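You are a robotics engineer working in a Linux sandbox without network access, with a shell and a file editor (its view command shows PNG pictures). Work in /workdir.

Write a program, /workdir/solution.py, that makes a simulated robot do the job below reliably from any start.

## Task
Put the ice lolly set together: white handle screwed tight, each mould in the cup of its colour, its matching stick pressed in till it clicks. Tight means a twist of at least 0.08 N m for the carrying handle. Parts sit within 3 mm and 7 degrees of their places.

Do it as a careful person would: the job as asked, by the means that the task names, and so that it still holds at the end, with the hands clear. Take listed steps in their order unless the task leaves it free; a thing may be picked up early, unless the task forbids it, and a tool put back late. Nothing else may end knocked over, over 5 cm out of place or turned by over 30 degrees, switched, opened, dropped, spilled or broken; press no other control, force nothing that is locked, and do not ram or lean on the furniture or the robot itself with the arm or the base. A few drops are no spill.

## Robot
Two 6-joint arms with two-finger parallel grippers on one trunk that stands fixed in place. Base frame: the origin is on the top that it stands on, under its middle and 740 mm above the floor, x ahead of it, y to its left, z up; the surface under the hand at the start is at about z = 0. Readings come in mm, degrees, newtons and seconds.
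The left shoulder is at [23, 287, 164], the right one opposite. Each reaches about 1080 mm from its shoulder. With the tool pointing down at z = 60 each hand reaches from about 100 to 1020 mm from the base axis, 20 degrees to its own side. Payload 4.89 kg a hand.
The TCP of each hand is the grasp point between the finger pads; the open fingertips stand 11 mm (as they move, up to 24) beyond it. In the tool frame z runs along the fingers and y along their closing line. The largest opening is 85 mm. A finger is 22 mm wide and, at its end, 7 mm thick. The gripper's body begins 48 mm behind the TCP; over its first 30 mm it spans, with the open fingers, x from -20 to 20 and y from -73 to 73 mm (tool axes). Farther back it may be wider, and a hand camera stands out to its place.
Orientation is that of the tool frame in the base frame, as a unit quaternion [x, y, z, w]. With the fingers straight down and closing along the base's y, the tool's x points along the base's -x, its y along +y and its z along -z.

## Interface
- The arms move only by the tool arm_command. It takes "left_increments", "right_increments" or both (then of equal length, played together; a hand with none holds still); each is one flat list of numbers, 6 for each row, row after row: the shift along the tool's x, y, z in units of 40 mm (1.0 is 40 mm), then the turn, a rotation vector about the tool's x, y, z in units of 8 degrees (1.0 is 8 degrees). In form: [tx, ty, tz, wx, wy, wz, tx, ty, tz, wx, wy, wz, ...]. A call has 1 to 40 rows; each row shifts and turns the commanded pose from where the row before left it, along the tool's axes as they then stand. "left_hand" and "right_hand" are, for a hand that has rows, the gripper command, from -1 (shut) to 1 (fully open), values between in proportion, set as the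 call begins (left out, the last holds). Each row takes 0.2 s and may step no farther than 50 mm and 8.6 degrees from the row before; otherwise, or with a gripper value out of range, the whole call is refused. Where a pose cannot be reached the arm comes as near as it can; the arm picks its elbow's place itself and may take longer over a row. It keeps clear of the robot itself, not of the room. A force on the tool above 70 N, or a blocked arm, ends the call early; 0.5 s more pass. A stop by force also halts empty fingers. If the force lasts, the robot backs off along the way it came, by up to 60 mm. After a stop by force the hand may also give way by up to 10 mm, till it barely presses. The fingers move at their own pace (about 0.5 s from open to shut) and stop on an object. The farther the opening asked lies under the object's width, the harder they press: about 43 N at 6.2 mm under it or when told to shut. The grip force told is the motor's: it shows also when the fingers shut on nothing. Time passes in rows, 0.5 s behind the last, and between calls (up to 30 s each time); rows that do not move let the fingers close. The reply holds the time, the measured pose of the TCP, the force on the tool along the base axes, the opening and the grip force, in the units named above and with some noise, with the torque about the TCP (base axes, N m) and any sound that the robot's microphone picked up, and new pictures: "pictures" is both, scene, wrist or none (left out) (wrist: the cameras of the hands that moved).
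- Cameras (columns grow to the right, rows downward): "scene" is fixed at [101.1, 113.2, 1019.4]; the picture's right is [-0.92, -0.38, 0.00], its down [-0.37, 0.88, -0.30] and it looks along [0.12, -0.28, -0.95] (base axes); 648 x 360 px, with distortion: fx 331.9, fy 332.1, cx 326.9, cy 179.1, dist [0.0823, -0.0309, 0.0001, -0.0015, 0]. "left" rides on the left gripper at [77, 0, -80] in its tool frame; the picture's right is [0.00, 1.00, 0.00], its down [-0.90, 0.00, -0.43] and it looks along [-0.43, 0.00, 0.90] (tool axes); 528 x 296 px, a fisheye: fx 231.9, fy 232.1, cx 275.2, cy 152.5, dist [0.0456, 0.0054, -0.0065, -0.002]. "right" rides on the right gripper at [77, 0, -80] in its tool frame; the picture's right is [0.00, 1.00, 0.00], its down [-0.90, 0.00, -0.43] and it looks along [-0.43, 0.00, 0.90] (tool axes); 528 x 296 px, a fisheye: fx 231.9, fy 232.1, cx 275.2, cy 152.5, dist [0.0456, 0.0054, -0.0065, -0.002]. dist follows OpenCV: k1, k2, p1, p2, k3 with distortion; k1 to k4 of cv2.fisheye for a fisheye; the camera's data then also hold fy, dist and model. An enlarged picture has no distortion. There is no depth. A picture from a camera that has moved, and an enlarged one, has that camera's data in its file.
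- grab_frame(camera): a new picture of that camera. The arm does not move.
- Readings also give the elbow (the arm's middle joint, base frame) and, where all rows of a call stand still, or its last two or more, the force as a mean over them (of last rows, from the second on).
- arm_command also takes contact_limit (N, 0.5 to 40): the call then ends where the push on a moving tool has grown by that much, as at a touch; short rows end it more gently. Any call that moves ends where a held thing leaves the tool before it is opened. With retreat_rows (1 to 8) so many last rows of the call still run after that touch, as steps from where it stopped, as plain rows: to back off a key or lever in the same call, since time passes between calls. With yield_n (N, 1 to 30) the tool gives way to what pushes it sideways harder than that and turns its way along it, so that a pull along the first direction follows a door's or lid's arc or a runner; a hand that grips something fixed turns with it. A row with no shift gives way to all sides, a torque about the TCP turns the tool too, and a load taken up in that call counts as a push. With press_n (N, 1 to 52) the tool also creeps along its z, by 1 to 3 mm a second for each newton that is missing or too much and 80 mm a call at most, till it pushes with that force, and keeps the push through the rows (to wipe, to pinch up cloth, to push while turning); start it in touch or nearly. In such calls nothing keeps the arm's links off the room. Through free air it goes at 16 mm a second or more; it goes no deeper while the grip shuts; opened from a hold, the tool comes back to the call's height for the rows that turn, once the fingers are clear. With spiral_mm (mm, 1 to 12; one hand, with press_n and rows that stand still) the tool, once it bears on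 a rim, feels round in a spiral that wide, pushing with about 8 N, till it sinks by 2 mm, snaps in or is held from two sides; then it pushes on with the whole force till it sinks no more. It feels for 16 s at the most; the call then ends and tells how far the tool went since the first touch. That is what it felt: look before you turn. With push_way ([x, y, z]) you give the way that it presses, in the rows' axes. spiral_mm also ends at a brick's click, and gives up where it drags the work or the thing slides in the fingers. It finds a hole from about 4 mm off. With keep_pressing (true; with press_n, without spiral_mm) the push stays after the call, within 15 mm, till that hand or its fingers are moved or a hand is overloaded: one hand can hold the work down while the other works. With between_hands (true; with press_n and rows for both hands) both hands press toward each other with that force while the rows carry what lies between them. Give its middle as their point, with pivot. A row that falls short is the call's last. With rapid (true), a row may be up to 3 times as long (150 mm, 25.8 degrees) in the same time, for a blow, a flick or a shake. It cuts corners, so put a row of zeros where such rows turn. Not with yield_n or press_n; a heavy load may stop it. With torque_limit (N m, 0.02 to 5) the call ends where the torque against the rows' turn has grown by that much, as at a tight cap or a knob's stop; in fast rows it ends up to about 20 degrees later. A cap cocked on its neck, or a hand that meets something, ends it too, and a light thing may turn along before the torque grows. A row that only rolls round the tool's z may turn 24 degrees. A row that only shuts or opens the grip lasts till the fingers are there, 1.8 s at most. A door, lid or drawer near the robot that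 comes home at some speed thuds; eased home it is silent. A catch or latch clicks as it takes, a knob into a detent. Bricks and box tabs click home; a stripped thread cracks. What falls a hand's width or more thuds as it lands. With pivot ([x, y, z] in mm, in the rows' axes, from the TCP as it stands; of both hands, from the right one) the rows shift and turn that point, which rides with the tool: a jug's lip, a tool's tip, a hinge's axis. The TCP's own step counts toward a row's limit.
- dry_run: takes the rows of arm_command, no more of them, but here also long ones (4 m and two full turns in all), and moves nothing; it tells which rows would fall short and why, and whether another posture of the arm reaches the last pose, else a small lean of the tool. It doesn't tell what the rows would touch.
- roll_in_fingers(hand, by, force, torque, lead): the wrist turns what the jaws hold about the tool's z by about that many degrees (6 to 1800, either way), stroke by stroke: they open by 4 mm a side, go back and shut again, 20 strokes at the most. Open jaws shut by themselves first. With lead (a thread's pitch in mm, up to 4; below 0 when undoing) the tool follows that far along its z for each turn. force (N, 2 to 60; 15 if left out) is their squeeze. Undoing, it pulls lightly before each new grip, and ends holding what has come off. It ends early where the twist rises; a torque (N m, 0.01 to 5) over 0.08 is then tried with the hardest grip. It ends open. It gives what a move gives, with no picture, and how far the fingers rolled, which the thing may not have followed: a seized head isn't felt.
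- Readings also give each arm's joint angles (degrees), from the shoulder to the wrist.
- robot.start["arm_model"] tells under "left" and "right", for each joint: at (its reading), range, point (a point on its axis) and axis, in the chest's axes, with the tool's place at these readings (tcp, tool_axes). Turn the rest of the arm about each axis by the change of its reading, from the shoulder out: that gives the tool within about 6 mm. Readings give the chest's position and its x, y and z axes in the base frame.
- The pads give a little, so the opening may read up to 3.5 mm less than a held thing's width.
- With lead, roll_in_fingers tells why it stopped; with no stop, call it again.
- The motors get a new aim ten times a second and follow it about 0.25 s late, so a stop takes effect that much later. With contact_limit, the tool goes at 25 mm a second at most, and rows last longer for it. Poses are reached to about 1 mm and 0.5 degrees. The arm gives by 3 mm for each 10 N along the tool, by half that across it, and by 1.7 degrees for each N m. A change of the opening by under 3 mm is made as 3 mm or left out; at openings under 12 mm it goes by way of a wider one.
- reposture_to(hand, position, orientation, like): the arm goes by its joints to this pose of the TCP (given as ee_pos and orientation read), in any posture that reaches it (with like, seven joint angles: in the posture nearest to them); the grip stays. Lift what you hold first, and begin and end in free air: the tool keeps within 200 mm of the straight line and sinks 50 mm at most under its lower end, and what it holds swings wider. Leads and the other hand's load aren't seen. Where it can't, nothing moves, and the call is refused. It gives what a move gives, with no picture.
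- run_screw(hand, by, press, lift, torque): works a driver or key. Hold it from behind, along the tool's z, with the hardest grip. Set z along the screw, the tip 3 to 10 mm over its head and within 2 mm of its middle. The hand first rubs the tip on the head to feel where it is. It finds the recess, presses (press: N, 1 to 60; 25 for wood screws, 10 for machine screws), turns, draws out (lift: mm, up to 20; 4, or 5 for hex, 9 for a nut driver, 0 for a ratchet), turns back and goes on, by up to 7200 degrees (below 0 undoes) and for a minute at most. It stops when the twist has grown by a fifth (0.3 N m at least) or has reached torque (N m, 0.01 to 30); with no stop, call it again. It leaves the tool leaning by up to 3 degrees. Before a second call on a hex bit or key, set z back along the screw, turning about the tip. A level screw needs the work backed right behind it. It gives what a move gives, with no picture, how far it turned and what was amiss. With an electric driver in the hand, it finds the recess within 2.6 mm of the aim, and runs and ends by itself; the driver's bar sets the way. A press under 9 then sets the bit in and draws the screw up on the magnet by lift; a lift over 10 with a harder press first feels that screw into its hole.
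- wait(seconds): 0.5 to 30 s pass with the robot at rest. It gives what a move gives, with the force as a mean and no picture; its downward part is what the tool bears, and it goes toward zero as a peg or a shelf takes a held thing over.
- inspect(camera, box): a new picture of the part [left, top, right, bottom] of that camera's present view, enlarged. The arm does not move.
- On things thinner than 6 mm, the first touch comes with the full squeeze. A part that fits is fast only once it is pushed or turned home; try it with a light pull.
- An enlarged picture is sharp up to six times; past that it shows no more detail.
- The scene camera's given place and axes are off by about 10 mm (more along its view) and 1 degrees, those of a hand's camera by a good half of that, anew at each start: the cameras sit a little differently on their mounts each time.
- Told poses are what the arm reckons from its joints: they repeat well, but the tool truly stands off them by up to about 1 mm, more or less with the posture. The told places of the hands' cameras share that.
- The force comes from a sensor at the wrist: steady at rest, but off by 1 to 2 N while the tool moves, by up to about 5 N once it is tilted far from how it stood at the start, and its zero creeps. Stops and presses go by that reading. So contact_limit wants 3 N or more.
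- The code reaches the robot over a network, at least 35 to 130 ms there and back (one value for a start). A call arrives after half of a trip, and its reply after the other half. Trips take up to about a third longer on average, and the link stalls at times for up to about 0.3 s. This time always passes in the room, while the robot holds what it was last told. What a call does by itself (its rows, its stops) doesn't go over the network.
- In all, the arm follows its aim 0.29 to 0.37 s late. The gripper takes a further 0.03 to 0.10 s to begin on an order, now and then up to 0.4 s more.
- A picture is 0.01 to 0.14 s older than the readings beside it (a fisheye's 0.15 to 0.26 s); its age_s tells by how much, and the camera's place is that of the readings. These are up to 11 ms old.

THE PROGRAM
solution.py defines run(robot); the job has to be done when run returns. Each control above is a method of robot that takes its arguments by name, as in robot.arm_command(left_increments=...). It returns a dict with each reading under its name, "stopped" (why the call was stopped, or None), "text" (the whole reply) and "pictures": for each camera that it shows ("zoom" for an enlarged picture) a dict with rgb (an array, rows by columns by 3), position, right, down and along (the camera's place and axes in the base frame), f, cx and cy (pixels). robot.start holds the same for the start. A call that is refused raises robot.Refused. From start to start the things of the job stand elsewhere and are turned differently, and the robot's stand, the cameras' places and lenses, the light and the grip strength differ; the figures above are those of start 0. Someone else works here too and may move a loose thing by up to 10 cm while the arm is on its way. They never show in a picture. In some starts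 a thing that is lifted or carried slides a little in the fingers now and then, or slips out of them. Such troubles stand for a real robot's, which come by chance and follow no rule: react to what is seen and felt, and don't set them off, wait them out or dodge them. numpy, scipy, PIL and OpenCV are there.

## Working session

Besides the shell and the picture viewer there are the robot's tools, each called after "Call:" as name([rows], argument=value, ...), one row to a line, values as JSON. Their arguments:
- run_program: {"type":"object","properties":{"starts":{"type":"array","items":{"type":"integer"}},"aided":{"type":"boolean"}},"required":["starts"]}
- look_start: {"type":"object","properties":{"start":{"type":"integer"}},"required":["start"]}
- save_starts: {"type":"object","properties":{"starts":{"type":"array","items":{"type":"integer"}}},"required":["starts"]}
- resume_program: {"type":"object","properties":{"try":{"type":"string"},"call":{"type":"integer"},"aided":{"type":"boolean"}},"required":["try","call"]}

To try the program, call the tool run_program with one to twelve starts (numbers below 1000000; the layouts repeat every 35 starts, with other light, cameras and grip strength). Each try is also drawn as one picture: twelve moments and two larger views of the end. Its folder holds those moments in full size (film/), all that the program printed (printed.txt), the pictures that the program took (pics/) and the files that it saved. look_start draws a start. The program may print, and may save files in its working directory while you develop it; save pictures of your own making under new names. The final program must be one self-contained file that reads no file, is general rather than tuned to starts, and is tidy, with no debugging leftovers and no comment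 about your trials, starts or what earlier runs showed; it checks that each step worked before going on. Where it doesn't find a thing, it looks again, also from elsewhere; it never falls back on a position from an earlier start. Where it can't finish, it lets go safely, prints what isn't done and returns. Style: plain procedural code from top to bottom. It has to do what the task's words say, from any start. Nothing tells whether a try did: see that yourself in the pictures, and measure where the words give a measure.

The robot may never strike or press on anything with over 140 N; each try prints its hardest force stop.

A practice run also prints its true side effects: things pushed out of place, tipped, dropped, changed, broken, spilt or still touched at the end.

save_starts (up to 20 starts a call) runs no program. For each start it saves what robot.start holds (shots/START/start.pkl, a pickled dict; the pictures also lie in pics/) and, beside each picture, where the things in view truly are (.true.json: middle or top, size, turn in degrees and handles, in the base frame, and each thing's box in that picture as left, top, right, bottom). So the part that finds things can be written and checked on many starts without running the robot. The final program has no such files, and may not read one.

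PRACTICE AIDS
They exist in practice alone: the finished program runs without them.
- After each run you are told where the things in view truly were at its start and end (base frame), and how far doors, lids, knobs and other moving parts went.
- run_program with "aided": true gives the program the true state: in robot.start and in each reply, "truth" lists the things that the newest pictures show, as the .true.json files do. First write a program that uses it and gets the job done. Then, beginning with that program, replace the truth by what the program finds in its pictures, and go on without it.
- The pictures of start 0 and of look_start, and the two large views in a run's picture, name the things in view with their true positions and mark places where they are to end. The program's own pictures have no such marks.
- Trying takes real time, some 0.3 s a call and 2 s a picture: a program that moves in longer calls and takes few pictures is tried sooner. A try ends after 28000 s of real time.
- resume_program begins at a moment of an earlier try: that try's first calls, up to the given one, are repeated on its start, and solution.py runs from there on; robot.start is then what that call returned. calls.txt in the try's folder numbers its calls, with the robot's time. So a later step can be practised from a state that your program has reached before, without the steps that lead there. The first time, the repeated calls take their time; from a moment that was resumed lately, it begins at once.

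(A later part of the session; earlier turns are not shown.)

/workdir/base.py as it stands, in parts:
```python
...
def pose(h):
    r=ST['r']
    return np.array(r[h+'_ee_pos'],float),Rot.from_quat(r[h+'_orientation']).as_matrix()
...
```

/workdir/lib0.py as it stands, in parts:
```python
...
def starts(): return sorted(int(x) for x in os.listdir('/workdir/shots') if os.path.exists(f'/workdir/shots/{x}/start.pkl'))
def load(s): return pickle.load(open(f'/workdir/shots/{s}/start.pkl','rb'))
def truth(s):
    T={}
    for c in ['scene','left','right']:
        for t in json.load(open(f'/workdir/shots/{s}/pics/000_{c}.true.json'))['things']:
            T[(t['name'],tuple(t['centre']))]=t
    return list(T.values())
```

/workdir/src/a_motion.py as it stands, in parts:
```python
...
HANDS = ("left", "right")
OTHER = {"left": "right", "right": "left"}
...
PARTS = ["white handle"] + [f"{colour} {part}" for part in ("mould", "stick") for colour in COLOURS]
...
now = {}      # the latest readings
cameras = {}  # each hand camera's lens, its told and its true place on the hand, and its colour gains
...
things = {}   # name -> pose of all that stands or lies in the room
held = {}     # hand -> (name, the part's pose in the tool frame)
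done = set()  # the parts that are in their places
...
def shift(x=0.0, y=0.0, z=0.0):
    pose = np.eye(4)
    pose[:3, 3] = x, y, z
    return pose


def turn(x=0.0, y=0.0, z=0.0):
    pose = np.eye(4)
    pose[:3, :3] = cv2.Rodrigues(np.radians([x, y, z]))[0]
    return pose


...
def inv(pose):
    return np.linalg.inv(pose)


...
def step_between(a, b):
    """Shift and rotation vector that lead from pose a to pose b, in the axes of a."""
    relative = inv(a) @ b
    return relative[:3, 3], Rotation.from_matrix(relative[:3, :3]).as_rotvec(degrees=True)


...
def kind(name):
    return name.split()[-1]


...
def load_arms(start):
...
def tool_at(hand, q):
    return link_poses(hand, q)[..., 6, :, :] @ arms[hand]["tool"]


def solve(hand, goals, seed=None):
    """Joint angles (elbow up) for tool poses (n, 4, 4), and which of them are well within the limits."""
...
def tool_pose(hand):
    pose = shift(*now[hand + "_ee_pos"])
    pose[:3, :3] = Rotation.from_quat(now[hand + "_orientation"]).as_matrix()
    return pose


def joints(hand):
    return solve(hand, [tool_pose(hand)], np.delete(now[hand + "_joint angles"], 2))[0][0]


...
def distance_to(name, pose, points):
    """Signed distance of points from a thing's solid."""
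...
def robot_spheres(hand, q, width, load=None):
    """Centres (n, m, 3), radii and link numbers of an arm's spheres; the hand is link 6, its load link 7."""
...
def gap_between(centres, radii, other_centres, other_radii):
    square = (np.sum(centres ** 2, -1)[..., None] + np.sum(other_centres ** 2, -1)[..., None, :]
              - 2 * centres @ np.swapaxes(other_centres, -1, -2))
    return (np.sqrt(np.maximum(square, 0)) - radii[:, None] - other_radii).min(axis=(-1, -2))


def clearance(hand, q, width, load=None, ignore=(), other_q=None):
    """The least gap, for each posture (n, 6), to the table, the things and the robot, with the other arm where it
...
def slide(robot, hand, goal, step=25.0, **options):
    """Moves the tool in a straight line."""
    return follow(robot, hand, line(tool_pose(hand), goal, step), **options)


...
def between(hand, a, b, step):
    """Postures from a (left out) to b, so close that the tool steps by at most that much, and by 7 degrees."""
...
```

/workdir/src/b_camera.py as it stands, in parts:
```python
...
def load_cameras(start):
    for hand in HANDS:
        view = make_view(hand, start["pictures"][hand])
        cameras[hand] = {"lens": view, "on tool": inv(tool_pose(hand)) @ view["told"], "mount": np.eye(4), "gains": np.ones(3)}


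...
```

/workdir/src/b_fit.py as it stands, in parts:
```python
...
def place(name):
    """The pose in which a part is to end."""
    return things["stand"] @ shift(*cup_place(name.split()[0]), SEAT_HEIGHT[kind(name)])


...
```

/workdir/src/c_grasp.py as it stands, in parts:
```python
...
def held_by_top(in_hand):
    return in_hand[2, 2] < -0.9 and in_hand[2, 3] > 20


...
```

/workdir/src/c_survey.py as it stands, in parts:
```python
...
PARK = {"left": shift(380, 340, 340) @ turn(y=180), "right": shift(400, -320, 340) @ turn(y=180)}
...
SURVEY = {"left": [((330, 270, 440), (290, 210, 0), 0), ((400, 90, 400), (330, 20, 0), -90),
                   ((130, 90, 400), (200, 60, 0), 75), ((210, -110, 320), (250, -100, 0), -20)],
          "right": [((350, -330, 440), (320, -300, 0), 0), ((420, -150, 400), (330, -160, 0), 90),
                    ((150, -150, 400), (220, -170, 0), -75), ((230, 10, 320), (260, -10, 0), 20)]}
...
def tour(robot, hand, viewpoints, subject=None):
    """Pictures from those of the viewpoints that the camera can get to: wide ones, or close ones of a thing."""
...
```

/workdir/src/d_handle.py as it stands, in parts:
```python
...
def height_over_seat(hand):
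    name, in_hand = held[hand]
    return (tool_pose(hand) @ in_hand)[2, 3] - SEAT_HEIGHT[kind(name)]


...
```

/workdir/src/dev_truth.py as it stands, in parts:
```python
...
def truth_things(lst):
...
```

```bash
cd /workdir && cat src/c_grasp.py src/d_handle.py src/dev_truth.py src/dev_log.py
```

```text
# ---------------------------------------------------------------- choosing grasps and places

# For a part held by its top end: where the fingertips come on its axis, and the opening to take and leave it with.
TOP_GRASP = {"mould": (19, 48), "stick": (19, 30), "handle": (31, 44)}
# For a part picked up from the side: places on its axis, the best first, with the opening to take it with.
SIDE_GRASPS = {"mould": [(-14, 50), (-26, 46), (22, 52)], "stick": [(-28, 24), (-20, 24), (-36, 24), (30, 34)],
               "handle": [(-5, 32), (-22, 32), (12, 32), (45, 46)]}
LOOK_GAP = 40   # how far short of a grasp the hand stops to look


def top_grasp(name, roll):
    """The tool's pose in the part's frame when it holds the part by the top end."""
    return shift(z=TOP_GRASP[kind(name)][0] + 23.5) @ turn(z=roll) @ turn(y=180)


def held_by_top(in_hand):
    return in_hand[2, 2] < -0.9 and in_hand[2, 3] > 20


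def rate(hand, goals, width, load=None, ignore=()):
    """The clearance of each tool pose, with the other arm parked; very low where the pose is out of reach."""
    q, good = solve(hand, goals)
    parked = solve(OTHER[hand], [PARK[OTHER[hand]]])[0][0]
    return np.where(good, clearance(hand, q, width, load, ignore, parked), -1000.0)


def choose_grasp(name):
    """The hand, the tool's pose in the part's frame, and the opening with which to pick up a part."""
    pose = things[name]
    axis = pose[:3, 2]
    ways = []
    if axis[2] > 0.4:
        rolls = range(0, 360, 90 if kind(name) == "stick" else 20)
        ways += [(top_grasp(name, roll), TOP_GRASP[kind(name)][1], -20) for roll in rolls]
    downward = [(turn(z=heading) @ turn(y=lean))[:3, :3] @ -UP for lean in (0, 14, 28, 42)
                for heading in np.degrees(np.arctan2(axis[1], axis[0])) + np.arange(0, 360, 45 if lean else 360)]
    for approach in downward if not near_place(name) else []:
        slant = angle(approach, -axis)
        for rank, (spot, opening) in enumerate(SIDE_GRASPS[kind(name)]):
            grasp = inv(pose) @ frame(pose[:3, 3] + spot * axis, approach, axis + 1e-3 * pose[:3, 0]) @ shift(z=-15)
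            cost = rank + angle(approach, -UP) / 7 + 20 * abs(approach @ np.cross(axis, UP)) + 25 * (spot > 15 or slant < 70)
            ways += [(grasp @ turn(z=flip), opening, cost) for flip in (0, 180)]
    options = []
    for hand in HANDS:
        far_side = 2 * (SIDE[hand] * (pose[1, 3] - 60) < 0)
        for opening in {way[1] for way in ways}:
            grasps, _, costs = zip(*[way for way in ways if way[1] == opening])
            gaps = [rate(hand, pose @ np.array(grasps) @ shift(z=-back), opening, ignore=[name] * (back != 0.5))
                    for back in (0.5, 0, 20, LOOK_GAP, 100)]
            for grasp, cost, own, *others in zip(grasps, costs, *gaps):
                if own > 0 and min(others) > 1:
                    options.append((min(14, *others) + min(others[-1], 40) / 10 - cost - far_side, hand, grasp, opening))
    if not options:
        raise Failed(f"no way to take hold of the {name}")
    return max(options, key=lambda option: option[0])[1:]


def choose_meeting(giver):
    """Where to pass a part on: its pose, and the taker's tool pose in the part's frame; None if it can't be done."""
    name, in_hand = held[giver]
    taker, tool, opening = OTHER[giver], inv(in_hand), TOP_GRASP[kind(name)][1]
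    square = frame([0, 0, 0], UP, -tool[:3, 2] + 1e-3 * tool[:3, 0])
    slant = angle(tool[:3, 2], -UP) / 2
    ways = [(x, y, z, heading, lean) for x in (260, 340, 420) for y in range(-320, 321, 80) for z in (130, 190, 260)
            for heading in (-25, 0, 25) for lean in (-10, 5)]
    poses = np.array([shift(x, y, z) @ turn(z=90 * SIDE[taker] + heading) @ turn(y=slant + lean) @ turn(z=180) @ inv(square)
                      for x, y, z, heading, lean in ways])
    gaps = np.min([rate(giver, poses @ tool @ shift(z=-back), 30, None if back else held[giver]) for back in (0, 70)], axis=0)
    ways, poses, gaps = np.array(ways)[gaps > 15], poses[gaps > 15], gaps[gaps > 15]
    if len(ways) == 0:
        return None
    mine, radii, link = robot_spheres(giver, solve(giver, poses @ tool)[0], now[giver + "_width"] + 20)
    open_table = np.min([distance_to(other, pose, poses[:, :3, 3] * [1, 1, 0] + 30 * UP) for other, pose in things.items()], axis=0)
    options = []
    for roll in (90, -90):
        grasp, gap = square @ top_grasp(name, roll), gaps
        for back in (0, 100):
            goals = poses @ grasp @ shift(z=-back)
            q, good = solve(taker, goals)
            theirs, their_radii, their_link = robot_spheres(taker, q, opening)
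            far = solve(giver, [PARK[giver]])[0][0]
            gap = np.min([gap, np.where(good, clearance(taker, q, opening, other_q=far), -1000),
                          gap_between(mine, radii, theirs, their_radii) + 14,
                          gap_between(mine[:, link < 6], radii[link < 6], theirs, their_radii) - 10,
                          gap_between(mine, radii, theirs[:, their_link < 6], their_radii[their_link < 6]) - 10], axis=0)
        scores = np.minimum(gap, 35) + np.minimum(open_table, 70) / 3 - ways[:, 2] / 10 - np.abs(ways[:, 3]) / 25
        options += [(score, pose, grasp) for score, pose, room in zip(scores, poses, gap) if room > 15]
    return max(options, key=lambda option: option[0])[1:] if options else None


def choose_roll(hand):
    """How to turn a held part about its axis to set it in.  Sticks go parallel, as the leaflet shows, where they can."""
    name, in_hand = held[hand]
    rolls = np.arange(0, 360, 15)
    goals = np.array([place(name) @ turn(z=roll) @ inv(in_hand) for roll in rolls])
    gap = np.min([rate(hand, shift(z=rise) @ goals, TOP_GRASP[kind(name)][1]) for rise in (0, 25, 50, 100)], axis=0)
    outward = goals[:, :2, 0] @ (place(name) - things["stand"])[:2, 3] / CUP_CIRCLE
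    score = np.minimum(gap, 10) + 3 * outward + 12 * (rolls % 180 == 0) * (kind(name) == "stick")
    score += np.minimum(rate(hand, shift(z=100) @ goals, 85), 60) / 20
    if gap.max() < 1.5:
        raise Failed(f"no room to set the {name} in")
    return rolls[np.where(gap < 1.5, -np.inf, score).argmax()]


def near_place(name):
    """Whether a loose part stands in its place already, though perhaps not pressed home."""
    off = things[name][:3, 3] - place(name)[:3, 3]
    return np.hypot(*off[:2]) < 5 and off[2] < 9 and things[name][2, 2] > 0.98


# ---------------------------------------------------------------- handling

IN_HAND = (4, 2, 4, 0.7, 5, 0.5)   # how far a held part may be off, along and about the tool's axes
ENTRY = {"handle": 12, "mould": 18, "stick": 51}   # how far above its seat a part begins to go in


def raise_hand(robot, hand, height):
    """Takes the tool straight up, as near to that height as it gets."""
    pose = tool_pose(hand)
    goals = np.array([shift(z=rise) @ pose for rise in np.arange(0, max(height - pose[2, 3], 0) + 10, 10)])
    q, good = solve(hand, goals, joints(hand))
    gaps = np.where(good, clearance(hand, q, now[hand + "_width"]), -1000)
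    blocked = np.flatnonzero(gaps < min(gaps[0] - 2, 5))
    last = blocked[0] - 1 if len(blocked) else len(goals) - 1
    if last > 0:
        slide(robot, hand, goals[last], step=30)


def back_off(robot, hand, distance):
    slide(robot, hand, tool_pose(hand) @ shift(z=-distance))


def has_hold(hand):
    return now[hand + "_width"] > 2.5 and now[hand + "_grip_force"] > 8


def check_hold(hand):
    if not has_hold(hand):
        raise Failed(f"the {held.pop(hand)[0]} has left the {hand} hand")


def grip(robot, hand, name, pose):
    """Shuts the fingers on a part, which they centre and square.  Tells whether they have it."""
    in_hand = inv(tool_pose(hand)) @ pose
    width = set_opening(robot, hand, 0)
    axis = unit(in_hand[:3, 2] * [1, 0, 1])
    spot = np.dot([0, 0, 10] - in_hand[:3, 3], axis)
    edgewise = kind(name) == "stick" and width > (15 if spot > 0 else 7)
    held[hand] = (name, frame(in_hand[:3, 3] * [1, 0, 1], axis, [0, 1, 0] if edgewise else np.cross([0, 1, 0], axis)))
    widths = {"mould": (28, 38), "stick": (10, 21) if spot > 0 else (2.5, 12), "handle": (26, 32) if spot > 25 else (12, 17)}
    if not (has_hold(hand) and widths[kind(name)][0] < width < widths[kind(name)][1]):
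        del held[hand]
    return hand in held


def let_go(robot, hand, opening):
    set_opening(robot, hand, opening)
    name, in_hand = held.pop(hand)
    things[name] = tool_pose(hand) @ in_hand


def look_in_hand(robot, hand):
    """Measures how the part sits in the fingers."""
    name, in_hand = held[hand]
    tool = tool_pose(hand)
    views = [close_view(robot, hand, np.vstack([extent(name, tool @ shift(z=slip) @ in_hand) for slip in (0, 12)]))]
    pose = fit(views, name, tool @ in_hand, IN_HAND, tool)
    if support(views, name, pose) < 0.6:
        offsets = np.mgrid[-15:16:3, 0:1, -12:31:3].reshape(3, -1).T @ tool[:3, :3].T
        swung = [tool @ shift(z=10) @ turn(y=swing) @ shift(z=-10) @ in_hand for swing in range(-42, 43, 7)]
        rough = sorted((match(views, name, start, offsets) for start in swung), key=lambda option: -option[0])[:3]
        poses = [pose] + [fit(views, name, start, IN_HAND, tool) for _, start in rough]
        pose = max(poses, key=lambda option: support(views, name, option))
    if support(views, name, pose) < 0.3:
        raise Failed(f"the {name} is not to be made out in the {hand} hand")
    held[hand] = (name, inv(tool) @ pose)


def pick_up(robot, name):
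    """Takes hold of a loose part, after a close look at it.  Gives the hand."""
    for _ in range(3):
        hand, grasp, opening = choose_grasp(name)
        park(robot, OTHER[hand])
        set_opening(robot, hand, opening)
        planned = things[name]
        travel(robot, hand, planned @ grasp @ shift(z=-100), rest=0)
        slide(robot, hand, planned @ grasp @ shift(z=-LOOK_GAP), rest=2)
        views = [close_view(robot, hand, np.vstack([extent(name, shift(*way) @ planned) for way in 8 * RING[::10]]))]
        pose = fit(views, name, planned, (9, 9, 0.3, 0.5, 0.5, 9))
        if support(views, name, pose) < 0.35:
            raise Failed(f"the {name} is not where it was")
        things[name] = pose
        move, spin = step_between(planned, pose)
        if np.linalg.norm(move) < 5 and np.linalg.norm(spin) < 8:
            break
        back_off(robot, hand, 60)
    goal = things[name] @ grasp
    slide(robot, hand, goal @ shift(z=-LOOK_GAP), rest=0)
    if slide(robot, hand, goal, step=5, contact_limit=4) and np.linalg.norm(step_between(tool_pose(hand), goal)[0]) > 4:
        back_off(robot, hand, LOOK_GAP)
        raise Failed(f"something is in the way of the {name}")
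    if not grip(robot, hand, name, things[name]):
        set_opening(robot, hand, max(opening, now[hand + "_width"] + 10))
        back_off(robot, hand, LOOK_GAP)
        raise Failed(f"the {hand} hand missed the {name}")
    del things[name]
    return hand


def lift(robot, hand):
    """Lifts a part that has just been gripped till it hangs clear of the others."""
    name, in_hand = held[hand]
    pose = tool_pose(hand) @ in_hand
    if held_by_top(in_hand):
        back_off(robot, hand, 60 if kind(name) == "stick" else 25)
    raise_hand(robot, hand, tool_pose(hand)[2, 3] + 95 - lowest(name, tool_pose(hand) @ in_hand))
    check_hold(hand)


def put_down(robot, hand):
    """Lays a held part on a free spot of the table."""
    name, in_hand = held[hand]
    park(robot, OTHER[hand])
    lean = 60 if kind(name) == "stick" and held_by_top(in_hand) else 0
    attitudes = [turn(z=heading) @ turn(y=180 - lean) for heading in range(0, 360, 60)]
    goals = np.array([shift(x, y, 25 - lowest(name, attitude @ in_hand)) @ attitude for attitude in attitudes
                      for x in range(160, 441, 40) for y in range(-400, 201, 40)])
    middles = (goals @ in_hand)[:, :3, 3] * [1, 1, 0] + 20 * UP
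    room = np.min([distance_to(other, pose, middles) - 50 for other, pose in things.items()], axis=0)
    for rise in (-25, 0, 80):
        room = np.minimum(room, rate(hand, shift(z=rise) @ goals, 85) + 15)
    goal = goals[np.argmax(np.minimum(room, 50) - np.linalg.norm(middles - tool_pose(hand)[:3, 3], axis=1) / 30)]
    travel(robot, hand, shift(z=80) @ goal)
    slide(robot, hand, shift(z=15) @ goal, rest=0)
    slide(robot, hand, shift(z=-30) @ goal, step=4, contact_limit=3)
    let_go(robot, hand, now[hand + "_width"] + 25)
    back_off(robot, hand, LOOK_GAP)
    raise_hand(robot, hand, 200)


def hand_over(robot, giver):
    """Passes a part to the other hand, which takes it by its top end.  Gives that hand."""
    taker = OTHER[giver]
    look_in_hand(robot, giver)
    name, in_hand = held[giver]
    meeting = choose_meeting(giver)
    if meeting is None:
        put_down(robot, giver)
        raise Failed(f"the {name} has to be taken anew")
    pose, grasp = meeting
    opening = TOP_GRASP[kind(name)][1] + 8
    park(robot, taker)
    set_opening(robot, taker, opening)
    travel(robot, giver, pose @ inv(in_hand))
    travel(robot, taker, pose @ grasp @ shift(z=-100))
    check_hold(giver)
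    look_in_hand(robot, giver)
    pose = tool_pose(giver) @ held[giver][1]
    slide(robot, taker, pose @ grasp @ shift(z=-LOOK_GAP), rest=2)
    views = [close_view(robot, taker, extent(name, pose))]
    pose = fit(views, name, pose, (3, 3, 1, 1, 1, 1), tool_pose(taker))
    goal = pose @ grasp
    taken = False
    if has_hold(giver) and support(views, name, pose) > 0.2:
        slide(robot, taker, goal @ shift(z=-LOOK_GAP), rest=0)
        slide(robot, taker, goal, step=5, contact_limit=4)
        taken = np.linalg.norm(step_between(tool_pose(taker), goal)[0]) < 5 and grip(robot, taker, name, pose)
    if not taken:
        set_opening(robot, taker, opening)
        back_off(robot, taker, 80)
        raise Failed(f"the {taker} hand did not get the {name}")
    set_opening(robot, giver, now[giver + "_width"] + 20)
    del held[giver]
    back_off(robot, giver, 70)
    check_hold(taker)
    park(robot, giver)
    return taker


def aim(robot, hand):
    """Brings a held part over its place, by what the camera sees of both.  Gives the part's pose when it is seated."""
    name = held[hand][0]
    park(robot, OTHER[hand])
    look_in_hand(robot, hand)
    spin = turn(z=choose_roll(hand))
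    above = shift(z=ENTRY[kind(name)] + 22)
    travel(robot, hand, shift(z=max(SEAT_HEIGHT[kind(name)] + 65, 150) - SEAT_HEIGHT[kind(name)]) @ place(name) @ spin @ inv(held[hand][1]))
    for _ in range(4):
        slide(robot, hand, above @ place(name) @ spin @ inv(held[hand][1]), rest=2)
        check_hold(hand)
        views = [close_view(robot, hand, np.vstack([extent("stand", things["stand"]), extent(name, place(name))]))]
        stand = fit(views, "stand", things["stand"], ON_TABLE)
        if support(views, "stand", stand) < 0.3:
            raise Failed("the stand is not where it was")
        move_stand(stand)
        seat = place(name) @ spin
        if kind(name) == "stick":
            mould = name.replace("stick", "mould")
            found = fit(views, mould, place(mould), (1, 1, 0.1, 1, 1, 0.1), reaches=(3, 2, 1.5, 1, 1))
            seat = shift(*(found @ shift(z=41))[:2, 3] - seat[:2, 3]) @ seat
        look_in_hand(robot, hand)
        move, tilt = step_between(above @ seat, tool_pose(hand) @ held[hand][1])
        if np.linalg.norm(move) < 4 and np.linalg.norm(tilt) < 4:
            break
    return seat


def height_over_seat(hand):
    name, in_hand = held[hand]
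    return (tool_pose(hand) @ in_hand)[2, 3] - SEAT_HEIGHT[kind(name)]


def set_in(robot, hand):
    """Lowers a held part into its place, till it bears there."""
    name = held[hand][0]
    play = 9 if kind(name) == "handle" else 4
    for _ in range(3):
        goal = aim(robot, hand) @ inv(held[hand][1])
        slide(robot, hand, shift(z=tool_pose(hand)[2, 3] - goal[2, 3]) @ goal, rest=0)
        slide(robot, hand, shift(z=ENTRY[kind(name)] + 6) @ goal)
        slide(robot, hand, shift(z=-6) @ goal, step=3, contact_limit=5)
        now["clicked"] = "heard: snap" in now["text"]
        check_hold(hand)
        if height_over_seat(hand) > play:
            follow(robot, hand, [], rest=3, press_n=10, spiral_mm=4, push_way=list(-tool_pose(hand)[2, :3]))
            now["clicked"] |= "heard: snap" in now["text"]
        if height_over_seat(hand) < play:
            return
        slide(robot, hand, shift(z=ENTRY[kind(name)] + 22 - height_over_seat(hand)) @ tool_pose(hand))
    raise Failed(f"the {name} does not go in")


def press_home(robot, hand):
    """Presses a stick in till it clicks."""
    for force in (12, 22, 35):
        if not now.pop("clicked", False):
            follow(robot, hand, [], rest=8, press_n=force, push_way=list(-tool_pose(hand)[2, :3]))
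            now["clicked"] = "heard: snap" in now["text"]
        else:
            return True
    return now.pop("clicked")


def roll(robot, hand, degrees, step, **options):
    """Rolls the tool about its own z.  Gives how far it turned."""
    before = now[hand + "_joint angles"][6]
    count = int(np.ceil(abs(degrees) / step))
    now.update(robot.arm_command(**{hand + "_increments": [0, 0, 0, 0, 0, degrees / count / 8] * count + [0] * 6}, **options))
    return abs(now[hand + "_joint angles"][6] - before)


def screw_tight(robot, hand):
    """Screws the handle onto the stud, stroke by stroke.  The push keeps the stand from turning along."""
    sense = np.sign(np.dot(arms[hand]["axes"][5], arms[hand]["tool"][:3, 2]))
    opening, start = TOP_GRASP["handle"][1], tool_pose(hand)
    axis = frame((start @ held[hand][1] @ shift(z=-60))[:3, 3], -UP, start[:3, 0])
    follow(robot, hand, [axis @ turn(z=degrees) @ inv(axis) @ start for degrees in range(6, 121, 6)], press_n=8, torque_limit=0.15)
    middle = np.array([*axis[:2, 3], SEAT_HEIGHT["handle"] + top_grasp("handle", 0)[2, 3]])
    for _ in range(8):
        set_opening(robot, hand, opening)
        slide(robot, hand, frame(middle + 3 * UP, -UP, tool_pose(hand)[:3, 0]))
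        roll(robot, hand, -170 - sense * now[hand + "_joint angles"][6], 24)
        if not 26 < set_opening(robot, hand, 0) < 32:
            break
        roll(robot, hand, 330, 20, press_n=8, torque_limit=0.15)
        if now["stopped"]:
            set_opening(robot, hand, opening)
            now.update(robot.wait(seconds=0.5))
            resting = now[hand + "_ft_torque"][2]
            set_opening(robot, hand, 0)
            follow(robot, hand, [], rest=6, press_n=20)
            roll(robot, hand, 45, 1.5, press_n=20, torque_limit=0.25)
            if now["stopped"] and now[hand + "_ft_torque"][2] - resting > 0.15:
                return True
    return False


def assemble(robot, name):
    """Takes a part from where it is to its place, and makes it fast."""
    for hand in list(held):
        if held[hand][0] != name:
            put_down(robot, hand)
    if not held and name not in things:
        raise Failed(f"the {name} is not to be seen")
    seated = not held and near_place(name)
    hand = next(iter(held)) if held else pick_up(robot, name)
    now["clicked"] = False
    if not seated:
        lift(robot, hand)
        if not held_by_top(held[hand][1]):
            hand = hand_over(robot, hand)
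        set_in(robot, hand)
    fast = {"mould": has_hold, "stick": press_home, "handle": screw_tight}
    fast = True if kind(name) == "mould" else fast[kind(name)](robot, hand)
    let_go(robot, hand, TOP_GRASP[kind(name)][1])
    back_off(robot, hand, 45)
    if not fast:
        raise Failed(f"the {name} is not fast yet")
    done.add(name)
    things[name] = place(name)
    raise_hand(robot, hand, 190)


def recover(robot):
    """After a step that failed: takes note of what the hands still hold, and raises them."""
    now.update(robot.wait(seconds=1))
    for hand in sorted(HANDS, key=lambda hand: hand in held):
        if hand in held and not has_hold(hand):
            del held[hand]
        raise_hand(robot, hand, 200)


def run(robot):
    now.update(robot.start)
    load_arms(robot.start)
    load_cameras(robot.start)
    things.update(room=np.eye(4), walls=shift(760, -535), leaflet=shift(455) @ turn(y=36))
    for hand in HANDS:
        slide(robot, hand, shift(z=max(0, 350 - tool_pose(hand)[2, 3])) @ tool_pose(hand), step=45)
    setbacks = dict.fromkeys(PARTS + ["survey"], 0)
    while setbacks["survey"] < 4:
        name = "survey"
        try:
            survey(robot)
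            todo = [part for part in PARTS if part not in done and setbacks[part] < 6]
            todo = [part for part in todo if kind(part) != "stick" or part.replace("stick", "mould") in done.union(todo)]
            if not todo:
                break
            for name in todo:
                assemble(robot, name)
        except (Failed, robot.Refused) as trouble:
            print(f"{name}: {trouble}")
            setbacks[name] += 1
            recover(robot)
    for hand in HANDS:
        try:
            if hand in held:
                put_down(robot, hand)
            park(robot, hand)
        except (Failed, robot.Refused) as trouble:
            print(trouble)
    missing = [part for part in PARTS if part not in done]
    print("Not done: " + ", ".join(missing) if missing else "The set is put together.")


def truth_pose(t):
    yaw, tilt = np.radians(t['yaw']), np.radians(t['tilt'])
    if t['tilt'] < 5 or t['name'] in ('leaflet', 'stick holder', 'lolly stand'):
        return shift(*t['centre']) @ turn(z=t['yaw'])
    return frame(t['centre'], [np.cos(yaw) * np.sin(tilt), np.sin(yaw) * np.sin(tilt), np.cos(tilt)], UP)


def truth_things(lst):
    out = {}
    for t in lst:
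        n = t['name']; P = truth_pose(t)
        if n == 'leaflet':
            if t['centre'][1] > 300: continue
            P = shift(t['centre'][0], t['centre'][1], 0) @ turn(z=t['yaw'] + 90) @ shift(-96.5) @ turn(y=36)
        elif n == 'stick holder': n = 'holder'; P[2, 3] = 0
        elif n == 'lolly stand': n = 'stand'; P[2, 3] = 0
        elif n == 'carrying handle': n = 'white handle'
        elif 'lolly' in n: n = n.replace('lolly ', '')
        else: continue
        out[n] = P
    return out


import pickle as _pk, time as _time
_LOG = []
class Log:
    def __init__(s, robot):
        s.r = robot; s.start = robot.start; s.Refused = robot.Refused; s.n = 0; s.f = open('log.txt', 'w'); s.t0 = _time.time()
        s.truth = robot.start.get('truth'); s.vf = open('views.pkl', 'wb'); _LOG.append(s)
        _pk.dump({k: v for k, v in robot.start.items() if k != 'pictures'}, open('start.pkl', 'wb'))
    def __getattr__(s, name):
        def call(**kw):
            out = getattr(s.r, name)(**kw); s.n += 1
            if out.get('pictures'): s.truth = out.get('truth')
            args = {k: (len(v) // 6 if k.endswith('increments') else v) for k, v in kw.items()}
            hands = [h for h in HANDS if h + '_increments' in kw or kw.get('hand') == h] or (HANDS if name == 'wait' else [])
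            txt = ' '.join(f"{h[0]}:{out[h+'_ee_pos']} F{out[h+'_wrist_force']} T{out[h+'_ft_torque']} w{out[h+'_width']} g{out[h+'_grip_force']}" for h in hands if h + '_ee_pos' in out)
            known = ('t', 'chest', 'left_', 'right_', 'left joints', 'right joints', 'pictures', 'truth')
            extra = [l for l in out['text'].split('\n') if not l.startswith(known) or l.startswith(('the', 'tu', 'to'))]
            print(s.n, round(_time.time() - s.t0), out.get('t', ''), name, args, txt, 'STOP ' + str(out['stopped']) if out['stopped'] else '', extra if name != 'inspect' else '', file=s.f, flush=True)
            return out
        return call
def savepic(name, p):
    _pk.dump(p, open(name + '.pkl', 'wb')); cv2.imwrite(name + '.png', p['rgb'][:, :, ::-1])
_views = []
_make_view = make_view
def make_view(hand, data):
    v = _make_view(hand, data)
    if _LOG:
        L = _LOG[0]
        _views.append({**{k: x for k, x in v.items() if k in ('hand', 'told', 'dist', 'focal', 'centre', 'robot')}, 'n': L.n, 'truth': L.truth,
                       'mounts': {h: m.copy() for h, m in mounts.items()}, 'things': dict(things), 'held': dict(held),
                       'tools': {h: tool_pose(h) for h in HANDS}, 'widths': {h: now[h + '_width'] for h in HANDS}})
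        _pk.dump(_views[-1], L.vf); L.vf.flush()
        v['n'] = L.n; v['truth'] = L.truth
    return v
```

```bash
cd /workdir && cat dv.py data.py lib0.py t7.py; ls; ls runs
```

```text
from data import *
import time
for f in ('a_motion','b_camera','b_fit','b_find','c_survey','c_grasp','d_handle','dev_truth'):
    if os.path.exists(f'/workdir/src/{f}.py'): exec(compile(open(f'/workdir/src/{f}.py').read(),f,'exec'))
def setup(d):
    st=load_start(d); now.clear(); now.update(st); load_arms(st); things.clear(); held.clear()
    vs=load_views(d)
    for v in vs:
        v.pop('robot',None)
        if v['dist'] is not None: v['dist']=list(v['dist'])
    for v in vs[:2]:
        cameras[v['hand']]={'lens':v,'on tool':inv(tool_pose(v['hand']))@v['told'],'mount':np.eye(4),'gains':np.ones(3)}
    for h in HANDS: balance_colours(h,[v for v in vs[2:10] if v['hand']==h])
    T={}
    for v in vs[2:10]: T.update(truth_things(v['truth']))
    return vs,T
def draw(v,items,scale=1,reach=1.0,base=None):
    im=cv2.resize(v['rgb'] if base is None else base,None,fx=scale,fy=scale,interpolation=cv2.INTER_CUBIC).copy()
    for n,P in items:
        f=edges(v,n,P,reach); px=(project(v,f[:,:3])+0.5)*scale-0.5
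        for p,r in zip(px,f):
            c=(255,255,255) if abs(r[6])<0.8+0.8*r[7] else (255,0,0) if r[8] else (0,255,255)
            if abs(r[6])<0.8+0.8*r[7] and n.startswith('white'): c=(0,0,255)
            cv2.circle(im,(int(round(p[0])),int(round(p[1]))),1 if v['dist'] is None else 0,c,-1)
    return im
def labels(v):
    pal={'table':(20,60,50),'wood':(160,120,80),'white':(255,255,255),'yellow':(255,255,0),'green':(0,255,0),'orange':(255,100,0),'pink':(255,100,180),'blue':(0,80,255),'purple':(150,0,255)}
    im=np.zeros(v['rgb'].shape,np.uint8)
    for c,k in pal.items(): im[tint(v,c)>0]=k
    return im
import pickle, glob, os, re, cv2, numpy as np
def run_dirs(prefix='011'):
    return sorted(glob.glob(f'/workdir/runs/{prefix}_start*'))
def load_views(d):
    vs=[]
    with open(d+'/views.pkl','rb') as f:
        while True:
            try: vs.append(pickle.load(f))
            except EOFError: break
    pics=sorted(p for p in glob.glob(d+'/pics/*.png') if re.search(r'\d+_(left|right|zoom)\.png$',p))
    pics=sorted(pics,key=lambda p:(int(os.path.basename(p).split('_')[0]),p))
    assert len(pics)==len(vs),(len(pics),len(vs))
    for v,p in zip(vs,pics):
        v['file']=p; v['rgb']=cv2.imread(p)[:,:,::-1].copy()
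    return vs
def load_start(d): return pickle.load(open(d+'/start.pkl','rb'))
def grid(ims,cols,path='/workdir/v/a.png'):
    h=max(i.shape[0] for i in ims); w=max(i.shape[1] for i in ims)
    ims=[np.pad(i if i.ndim==3 else np.dstack([i]*3),((0,h-i.shape[0]),(0,w-i.shape[1]),(0,0))) for i in ims]
    while len(ims)%cols: ims.append(np.zeros((h,w,3),np.uint8))
    cv2.imwrite(path,np.vstack([np.hstack(ims[i:i+cols]) for i in range(0,len(ims),cols)])[:,:,::-1])
import json,pickle,os
import numpy as np, cv2
def starts(): return sorted(int(x) for x in os.listdir('/workdir/shots') if os.path.exists(f'/workdir/shots/{x}/start.pkl'))
def load(s): return pickle.load(open(f'/workdir/shots/{s}/start.pkl','rb'))
def truth(s):
    T={}
    for c in ['scene','left','right']:
        for t in json.load(open(f'/workdir/shots/{s}/pics/000_{c}.true.json'))['things']:
            T[(t['name'],tuple(t['centre']))]=t
    return list(T.values())
exec(open('dv.py').read())
import sys,pickle
cv2.setNumThreads(1)
NAMES=['white handle']+[c+' '+k for k in ('mould','stick') for c in COLOURS]
def one(d):
    vs,T=setup(d); V=vs[2:10]; t0=time.time(); o=[]
    things['room']=np.eye(4); things['walls']=shift(760,-560); things['leaflet']=shift(455,0)@turn(y=36)
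    things['stand']=scan_for_stand(V); calibrate(V); t1=time.time()
    find_furniture(V); t2=time.time()
    e=lambda n:np.round(np.r_[step_between(T[n],things[n])],1).tolist() if n in T and n in things else None
    o.append(f"{d[-3:]} stand {e('stand')} holder {e('holder')} leaflet {e('leaflet')} wall {things['walls'][1,3]}")
    line_=[]
    for n in NAMES:
        P,s=search(V,n)
        if P is None: line_.append(f'{n} NONE'); continue
        things[n]=P
        err=np.linalg.norm(P[:3,3]-T[n][:3,3]) if n in T else -1; a=angle(P[:3,2],T[n][:3,2]) if n in T else -1
        line_.append(f"{n[:2]}{kind(n)[0]} {s:.2f}/{err:.1f}/{a:.0f}"+('!!' if err>4 else ''))
    o.append('   '+' '.join(line_)+f' t={t1-t0:.1f},{t2-t1:.1f},{time.time()-t2:.1f}')
    pickle.dump((dict(things),{h:cameras[h]['mount'] for h in HANDS}),open(d+'/found.pkl','wb'))
    return '\n'.join(o)
if __name__=='__main__':
    from multiprocessing import Pool
    with Pool(2) as p:
        for r in p.imap(one,run_dirs(sys.argv[1] if len(sys.argv)>1 else '011')): print(r,flush=True)
base.py
build.sh
data.py
dv.py
lib0.py
mont.py
pics
plot_layouts.py
runs
shots
solution.py
src
start0
t1.py
t10.py
t11.py
t2.py
t3.py
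t4.py
t5.py
t6.py
t7.py
t8.py
t9.py
v
002_start1
004_start0
005_start0
006_start0
007_start0
008_start35
008_start70
009_start35
010_start35
011_start106
011_start107
011_start108
011_start110
011_start111
011_start112
011_start113
011_start114
011_start115
011_start116
011_start117
011_start118
```

```bash
cd /workdir && cat > src/dev_log.py <<'EOF'


import pickle as _pk, time as _time, builtins as _bi, copy as _cp, inspect as _ins, traceback as _tb
_LOG = []
def _note(*a):
    if _LOG: _bi.print('   #', *a, file=_LOG[0].f, flush=True)
def print(*a, **k):
    _bi.print(*a, **k)
    if _LOG: _note('PRINT', *a)
class Log:
    def __init__(s, robot):
        s.r = robot; s.start = robot.start; s.Refused = robot.Refused; s.n = 0; s.f = open('log.txt', 'w'); s.t0 = _time.time()
        s.truth = robot.start.get('truth'); s.vf = open('views.pkl', 'wb'); _LOG.append(s)
        _pk.dump({k: v for k, v in robot.start.items() if k != 'pictures'}, open('start.pkl', 'wb'))
    def __getattr__(s, name):
        def call(**kw):
            out = getattr(s.r, name)(**kw); s.n += 1
            if out.get('pictures'): s.truth = out.get('truth')
            args = {k: (len(v) // 6 if k.endswith('increments') else np.round(v, 2).tolist() if not isinstance(v, str) else v) for k, v in kw.items()}
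            hands = [h for h in HANDS if h + '_increments' in kw or kw.get('hand') == h] or (HANDS if name == 'wait' else [])
            txt = ' '.join(f"{h[0]}:{out[h+'_ee_pos']} F{out[h+'_wrist_force']} T{out[h+'_ft_torque']} w{out[h+'_width']} g{out[h+'_grip_force']} j6={out[h+'_joint angles'][6]}" for h in hands if h + '_ee_pos' in out)
            known = ('t', 'chest', 'left_', 'right_', 'left joints', 'right joints', 'pictures', 'truth')
            extra = [l for l in out['text'].split('\n') if not l.startswith(known) or l.startswith(('the', 'tu', 'to'))]
            who = [f.function for f in _ins.stack(0)[1:6] if f.function not in ('follow', 'run', '<listcomp>', '<module>')]
            _bi.print(s.n, round(_time.time() - s.t0), out.get('t', ''), '<'.join(who[:3]), name if name != 'arm_command' else '', args, txt, 'STOP ' + str(out['stopped']) if out['stopped'] else '', extra if name not in ('inspect', 'grab_frame') and extra else '', file=s.f, flush=True)
            return out
        return call
_make_view = make_view
def make_view(hand, data):
    v = _make_view(hand, data)
    if _LOG:
        L = _LOG[0]
        _pk.dump({**{k: x for k, x in v.items() if k in ('hand', 'told', 'dist', 'focal', 'centre')}, 'n': L.n, 'truth': L.truth,
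                  'cameras': {h: {k: x for k, x in c.items() if k != 'lens'} for h, c in cameras.items()}, 'things': dict(things), 'held': dict(held), 'done': set(done),
                  'now': {k: x for k, x in now.items() if k not in ('pictures', 'truth', 'arm_model', 'text')},
                  'who': [f.function for f in _ins.stack(0)[1:5]]}, L.vf); L.vf.flush()
        v['n'] = L.n; v['truth'] = L.truth
    return v
def _err(name, pose, truth):
    T = truth_things(truth or [])
    if name not in T: return ''
    return f"err {np.round(pose[:3, 3] - T[name][:3, 3], 1).tolist()} tilt {np.degrees(np.arccos(np.clip(pose[2, 2], -1, 1))):.1f}/{np.degrees(np.arccos(T[name][2, 2])):.1f}"
_fit = fit
def fit(views, name, pose, *a, **k):
    out = _fit(views, name, pose, *a, **k)
    who = _ins.stack(0)[1].function
    if who not in ('settle', '<listcomp>'):
        m, s = out[:3, 3] - pose[:3, 3], step_between(pose, out)[1]
        _note('fit', who, name, 'moved', np.round(m, 1).tolist(), np.round(s, 1).tolist(), 'support %.2f' % support(views, name, out), _err(name, out, views[-1].get('truth')))
    return out
_search = search
def search(views, name, last):
    out = _search(views, name, last)
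    tr = [t for v in views for t in (v.get('truth') or [])]
    _note('search', name, None if out is None else (np.round(out[:3, 3]).tolist(), 'support %.2f' % support(views, name, out), _err(name, out, tr)))
    return out
_assemble = assemble
def assemble(robot, name):
    _note('=========== assemble', name)
    return _assemble(robot, name)
_look_in_hand = look_in_hand
def look_in_hand(robot, hand):
    _look_in_hand(robot, hand)
    name, ih = held[hand]
    _note('in hand', name, np.round(ih[:3, 3], 1).tolist(), np.round(ih[:3, 2], 3).tolist(), _err(name, tool_pose(hand) @ ih, _LOG[0].truth))
_run = run
def run(robot):
    L = Log(robot)
    try:
        _run(L)
    except Exception:
        _note(_tb.format_exc()); raise
    _bi.print('calls', L.n, 't', now['t'], 'real', round(_time.time() - L.t0))
EOF
cat > t12.py <<'EOF'
# offline planning test: stub robot, true poses
exec(open('dv.py').read())
import lib0, sys, traceback
cv2.setNumThreads(1)
class Stub:
    class Refused(Exception): pass
def setq(hand,q):
    P=tool_at(hand,q); now[hand+'_ee_pos']=P[:3,3].tolist(); now[hand+'_orientation']=Rotation.from_matrix(P[:3,:3]).as_quat().tolist()
    now[hand+'_joint angles']=np.insert(q,2,0).tolist()
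STAT={}
def follow(robot,hand,poses,rest=1,**o):
    now['stopped']=None; now['text']=''
    STAT['rows']+=len(poses)+rest+3
    for P in poses:
        q,g=solve(hand,[P],joints(hand))
        if not g[0]: STAT['notes'].append(f'unreach {hand} {np.round(P[:3,3])} {np.round(q[0])} {[f.name for f in traceback.extract_stack()[-4:-1]]}')
        setq(hand,q[0])
        if 'contact_limit' in o and hand in held and height_over_seat(hand)<(6 if kind(held[hand][0])=='handle' else 0) and held_by_top(held[hand][1]): now['stopped']='touch'; now['text']='heard: snap'; break
    if hand+'_hand' in o: now[hand+'_width']=(o[hand+'_hand']+1)*42.5
    return now['stopped']
_grip=grip
def set_opening(robot,hand,w):
    STAT['rows']+=6
    now[hand+'_width']=w if w else STAT['w']; now[hand+'_grip_force']=0 if w else 40
    return now[hand+'_width']
def grip(robot,hand,name,pose):
    ih=inv(tool_pose(hand))@pose; spot=np.dot([0,0,10]-ih[:3,3],ih[:3,2])
    STAT['w']={'mould':35,'stick':18 if spot>0 else 4,'handle':29 if spot>25 else 14}[kind(name)]
    return _grip(robot,hand,name,pose)
def close_view(*a): STAT['pics']+=1; return None
def wide_view(*a): STAT['pics']+=1; return None
def fit(views,name,pose,*a,**k): return pose
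def support(*a): return 1
def screw_tight(*a): return True
def one(s):
    st=lib0.load(s); now.clear(); now.update(st); load_arms(st); things.clear(); held.clear(); done.clear(); load_cameras(st)
    STAT.update(rows=0,pics=0,notes=[])
    T=truth_things(lib0.truth(s)); t0=time.time()
    things.update(room=np.eye(4), walls=shift(760, -535), leaflet=shift(455) @ turn(y=36))
    R=Stub()
    for hand in HANDS: slide(R, hand, shift(z=max(0, 350 - tool_pose(hand)[2, 3])) @ tool_pose(hand), step=45)
    n=[len(tour(R,h,SURVEY[h])) for h in HANDS]
    things.update(T)
    miss=[p for p in PARTS+['stand','holder','leaflet'] if p not in T]
    for name in PARTS:
        if name not in T: done.add(name); things[name]=place(name); continue
        try: assemble(R,name)
        except Failed as e:
            STAT['notes'].append(f'FAIL {name} {np.round(T[name][:3,3])} {e} {[f.name for f in traceback.extract_tb(e.__traceback__)]}'); held.clear(); done.add(name); things[name]=place(name)
            for h in HANDS: setq(h,solve(h,[PARK[h]])[0][0])
    return f"{s} views {n} missing {miss} sim {STAT['rows']*0.2:.0f} pics {STAT['pics']} cpu {time.time()-t0:.0f}"+''.join('\n    '+x for x in STAT['notes'])
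if __name__=='__main__':
    from multiprocessing import Pool
    with Pool(2) as p:
        for r in p.imap(one,[int(a) for a in sys.argv[1:]] or lib0.starts()): print(r,flush=True)
EOF
OMP_NUM_THREADS=1 OPENBLAS_NUM_THREADS=1 timeout 550 python3 t12.py 0 1 2 3
```

```text
0 views [4, 4] missing [] sim 468 pics 65 cpu 25
    FAIL green mould [ 125. -188.   41.] no clear way for the right hand ['one', 'assemble', 'pick_up', 'travel']
    FAIL green stick [ 147. -256.   24.] no clear way for the right hand ['one', 'assemble', 'hand_over', 'travel']
    FAIL pink stick [ 246. -461.   24.] no way to take hold of the pink stick ['one', 'assemble', 'pick_up', 'choose_grasp']
1 views [4, 4] missing ['holder'] sim 494 pics 66 cpu 26
    FAIL green mould [482. 306.  41.] the green mould has to be taken anew ['one', 'assemble', 'hand_over']
    FAIL green stick [ 146. -245.   24.] no clear way for the right hand ['one', 'assemble', 'hand_over', 'travel']
    FAIL blue stick [139. -11.  23.] no clear way for the right hand ['one', 'assemble', 'hand_over', 'travel']
2 views [4, 4] missing [] sim 470 pics 64 cpu 28
    FAIL blue mould [182. 301.  41.] the blue mould has to be taken anew ['one', 'assemble', 'hand_over']
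    FAIL green stick [ 231. -328.   24.] no clear way for the left hand ['one', 'assemble', 'hand_over', 'travel']
    FAIL blue stick [  84. -207.   23.] no clear way for the right hand ['one', 'assemble', 'pick_up', 'travel']
3 views [4, 4] missing [] sim 601 pics 79 cpu 27
    FAIL purple mould [427. -49.  41.] no clear way for the right hand ['one', 'assemble', 'set_in', 'aim', 'travel']
```

```bash
cd /workdir && cat >> t12.py <<'EOF'
EOF
python3 - <<'EOF'
s=open('/workdir/t12.py').read()
s=s.replace("def one(s):","""def why(hand,q,width,load):
    c,r,link=robot_spheres(hand,q[None],width,load); c=c[0]; f=link>=2; o={}
    g=(c[:,2]-r)*np.where((link==7)|(r<7),6,1); g[~f]=999; o['table']=(g.min(),link[g.argmin()])
    for n,p in things.items():
        g=distance_to(n,p,c)-r; g[~f]=999; o[n]=(g.min(),link[g.argmin()])
    o['self']=(gap_between(c[link>=5],r[link>=5],c[link<=2],r[link<=2]),0); o['self3']=(gap_between(c[link>=6],r[link>=6],c[link==3],r[link==3]),0)
    t,tr,_=robot_spheres(OTHER[hand],joints(OTHER[hand])[None],now[OTHER[hand]+'_width'],held.get(OTHER[hand])); o['other']=(gap_between(c[f],r[f],t[0],tr),0)
    return [(k,round(float(v[0]),1),int(v[1])) for k,v in sorted(o.items(),key=lambda kv:kv[1][0])[:2]]
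_plan=plan_route
def plan_route(hand,goal):
    r=_plan(hand,goal)
    if r is None:
        a=joints(hand); w,l=now[hand+'_width'],held.get(hand)
        STAT['notes'].append(f"  route {hand} {np.round(a)} {np.round(tool_at(hand,a)[:3,3])} {why(hand,a,w,l)} -> {np.round(goal)} {np.round(tool_at(hand,goal)[:3,3])} {why(hand,goal,w,l)}")
        q=between(hand,a,goal,15.); c=clearance(hand,q,w,l); STAT['notes'].append(f"     direct {np.round(c).astype(int).tolist()} {why(hand,q[c.argmin()],w,l)}")
    return r
def one(s):""")
open('/workdir/t12.py','w').write(s)
EOF
OMP_NUM_THREADS=1 OPENBLAS_NUM_THREADS=1 timeout 550 python3 t12.py 0 1 2 3
```

```text
0 views [4, 4] missing [] sim 468 pics 65 cpu 27
      route right [ -6. -23. 109.  86.  90.  -6.] [ 400. -320.  340.] [('walls', 37.9, 3), ('self3', 43.2, 0)] -> [ 43.  -7. 128.  92.  91.  -2.] [ 163. -150.  129.] [('walls', 20.8, 2), ('green mould', 41.9, 6)]
         direct [43, 43, 43, 43, 43, 43, 43, 40, 36, 33, 30, 28, 25, 23, 22, 20, 19, 18, 17, 17, 17, 17, 18, 18, 20, 21] [('walls', 17.0, 2), ('self3', 43.2, 0)]
    FAIL green mould [ 125. -188.   41.] no clear way for the right hand ['one', 'assemble', 'pick_up', 'travel']
      route right [   9.  -44.  144.   86.   87. -170.] [ 170. -257.  145.] [('walls', 16.2, 2), ('self', 17.2, 0)] -> [ 23.   6. 138. 174.  40. -52.] [340.  49. 190.] [('self3', 43.4, 0), ('white handle', 45.8, 6)]
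         direct [15, 14, 14, 13, 13, 13, 13, 8, 4, -6, -12, -10, -7, 5, 17, 24, 29, 33, 37, 42, 43, 43, 43, 43, 43] [('white handle', -12.2, 7), ('yellow stick', 13.1, 6)]
    FAIL green stick [ 147. -256.   24.] no clear way for the right hand ['one', 'assemble', 'hand_over', 'travel']
    FAIL pink stick [ 246. -461.   24.] no way to take hold of the pink stick ['one', 'assemble', 'pick_up', 'choose_grasp']
1 views [4, 4] missing ['holder'] sim 494 pics 66 cpu 27
    FAIL green mould [482. 306.  41.] the green mould has to be taken anew ['one', 'assemble', 'hand_over']
      route right [   9.  -43.  143.   86.   89. -126.] [ 170. -262.  148.] [('walls', 13.4, 2), ('self', 32.5, 0)] -> [ 23.  32. 110. 136.  21. -96.] [435. 128. 117.] [('self3', 43.4, 0), ('orange mould', 46.7, 6)]
         direct [13, 14, 14, 15, 16, 17, 19, 20, 22, 24, 27, 29, 29, 23, 18, 12, 1, -3, -2, 5, 16, 28, 38, 43, 43, 43, 43, 43, 43, 43, 43, 43, 43] [('white handle', -3.0, 7), ('yellow stick', 21.8, 6)]
    FAIL green stick [ 146. -245.   24.] no clear way for the right hand ['one', 'assemble', 'hand_over', 'travel']
      route right [ 60.  -2. 123. 121.  90.   0.] [152.  12. 146.] [('walls', 42.8, 2), ('self3', 43.4, 0)] -> [ 24.  31. 109. 138.  27.  88.] [434. 130. 116.] [('orange stick', 38.7, 6), ('self3', 43.3, 0)]
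         direct [43, 43, 43, 43, 43, 43, 41, 37, 31, 22, 12, 3, -6, -9, -7, 0, 9, 19, 19, 20, 24, 31, 39] [('pink stick', -8.6, 6), ('pink mould', 24.8, 6)]
    FAIL blue stick [139. -11.  23.] no clear way for the right hand ['one', 'assemble', 'hand_over', 'travel']
2 views [4, 4] missing [] sim 470 pics 64 cpu 28
    FAIL blue mould [182. 301.  41.] the blue mould has to be taken anew ['one', 'assemble', 'hand_over']
      route left [ 67.  37.  70. 107.  90. -10.] [ 225. -302.  148.] [('other', 29.8, 0), ('room', 39.1, 2)] -> [ -20.  -21.  149.  106.   44. -119.] [340. 196. 126.] [('self3', 43.2, 0), ('room', 74.6, 4)]
         direct [22, 13, 7, 7, 11, 20, 26, 23, 24, 31, 41, 43, 43, 43, 43, 43, 43, 43, 43, 43, 43, 43, 43, 43, 43, 43, 43, 43, 43, 43, 43, 43, 43, 43, 43, 42, 43, 43] [('other', 6.9, 0), ('self3', 43.3, 0)]
    FAIL green stick [ 231. -328.   24.] no clear way for the left hand ['one', 'assemble', 'hand_over', 'travel']
      route right [ -6. -23. 109.  86.  90.  -6.] [ 400. -320.  340.] [('walls', 37.9, 3), ('self3', 43.4, 0)] -> [ 63.   1. 124.  85. 101. 168.] [  93. -158.  117.] [('room', 43.3, 4), ('self3', 43.3, 0)]
         direct [43, 43, 43, 43, 43, 43, 39, 35, 32, 29, 27, 25, 23, 22, 22, 21, 22, 22, 23, 25, 27, 30, 33, 36, 40, 43, 43, 43, 43, 43] [('walls', 21.3, 2), ('self3', 43.4, 0)]
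    FAIL blue stick [  84. -207.   23.] no clear way for the right hand ['one', 'assemble', 'pick_up', 'travel']
3 views [4, 4] missing [] sim 601 pics 79 cpu 27
      route right [ 30.   6. 107. 113.  90. -78.] [427. -49. 188.] [('self3', 43.3, 0), ('green mould', 50.4, 7)] -> [ 48.  -5. 118. 113.  90.  18.] [248. -15. 192.] [('white handle', 27.0, 7), ('walls', 31.9, 2)]
         direct [38, 26, 16, 10, 9, 10, 10, 6, 0, 0, 6, 15, 27] [('white handle', 0.1, 7), ('yellow mould', 12.6, 7)]
    FAIL purple mould [427. -49.  41.] no clear way for the right hand ['one', 'assemble', 'set_in', 'aim', 'travel']
```

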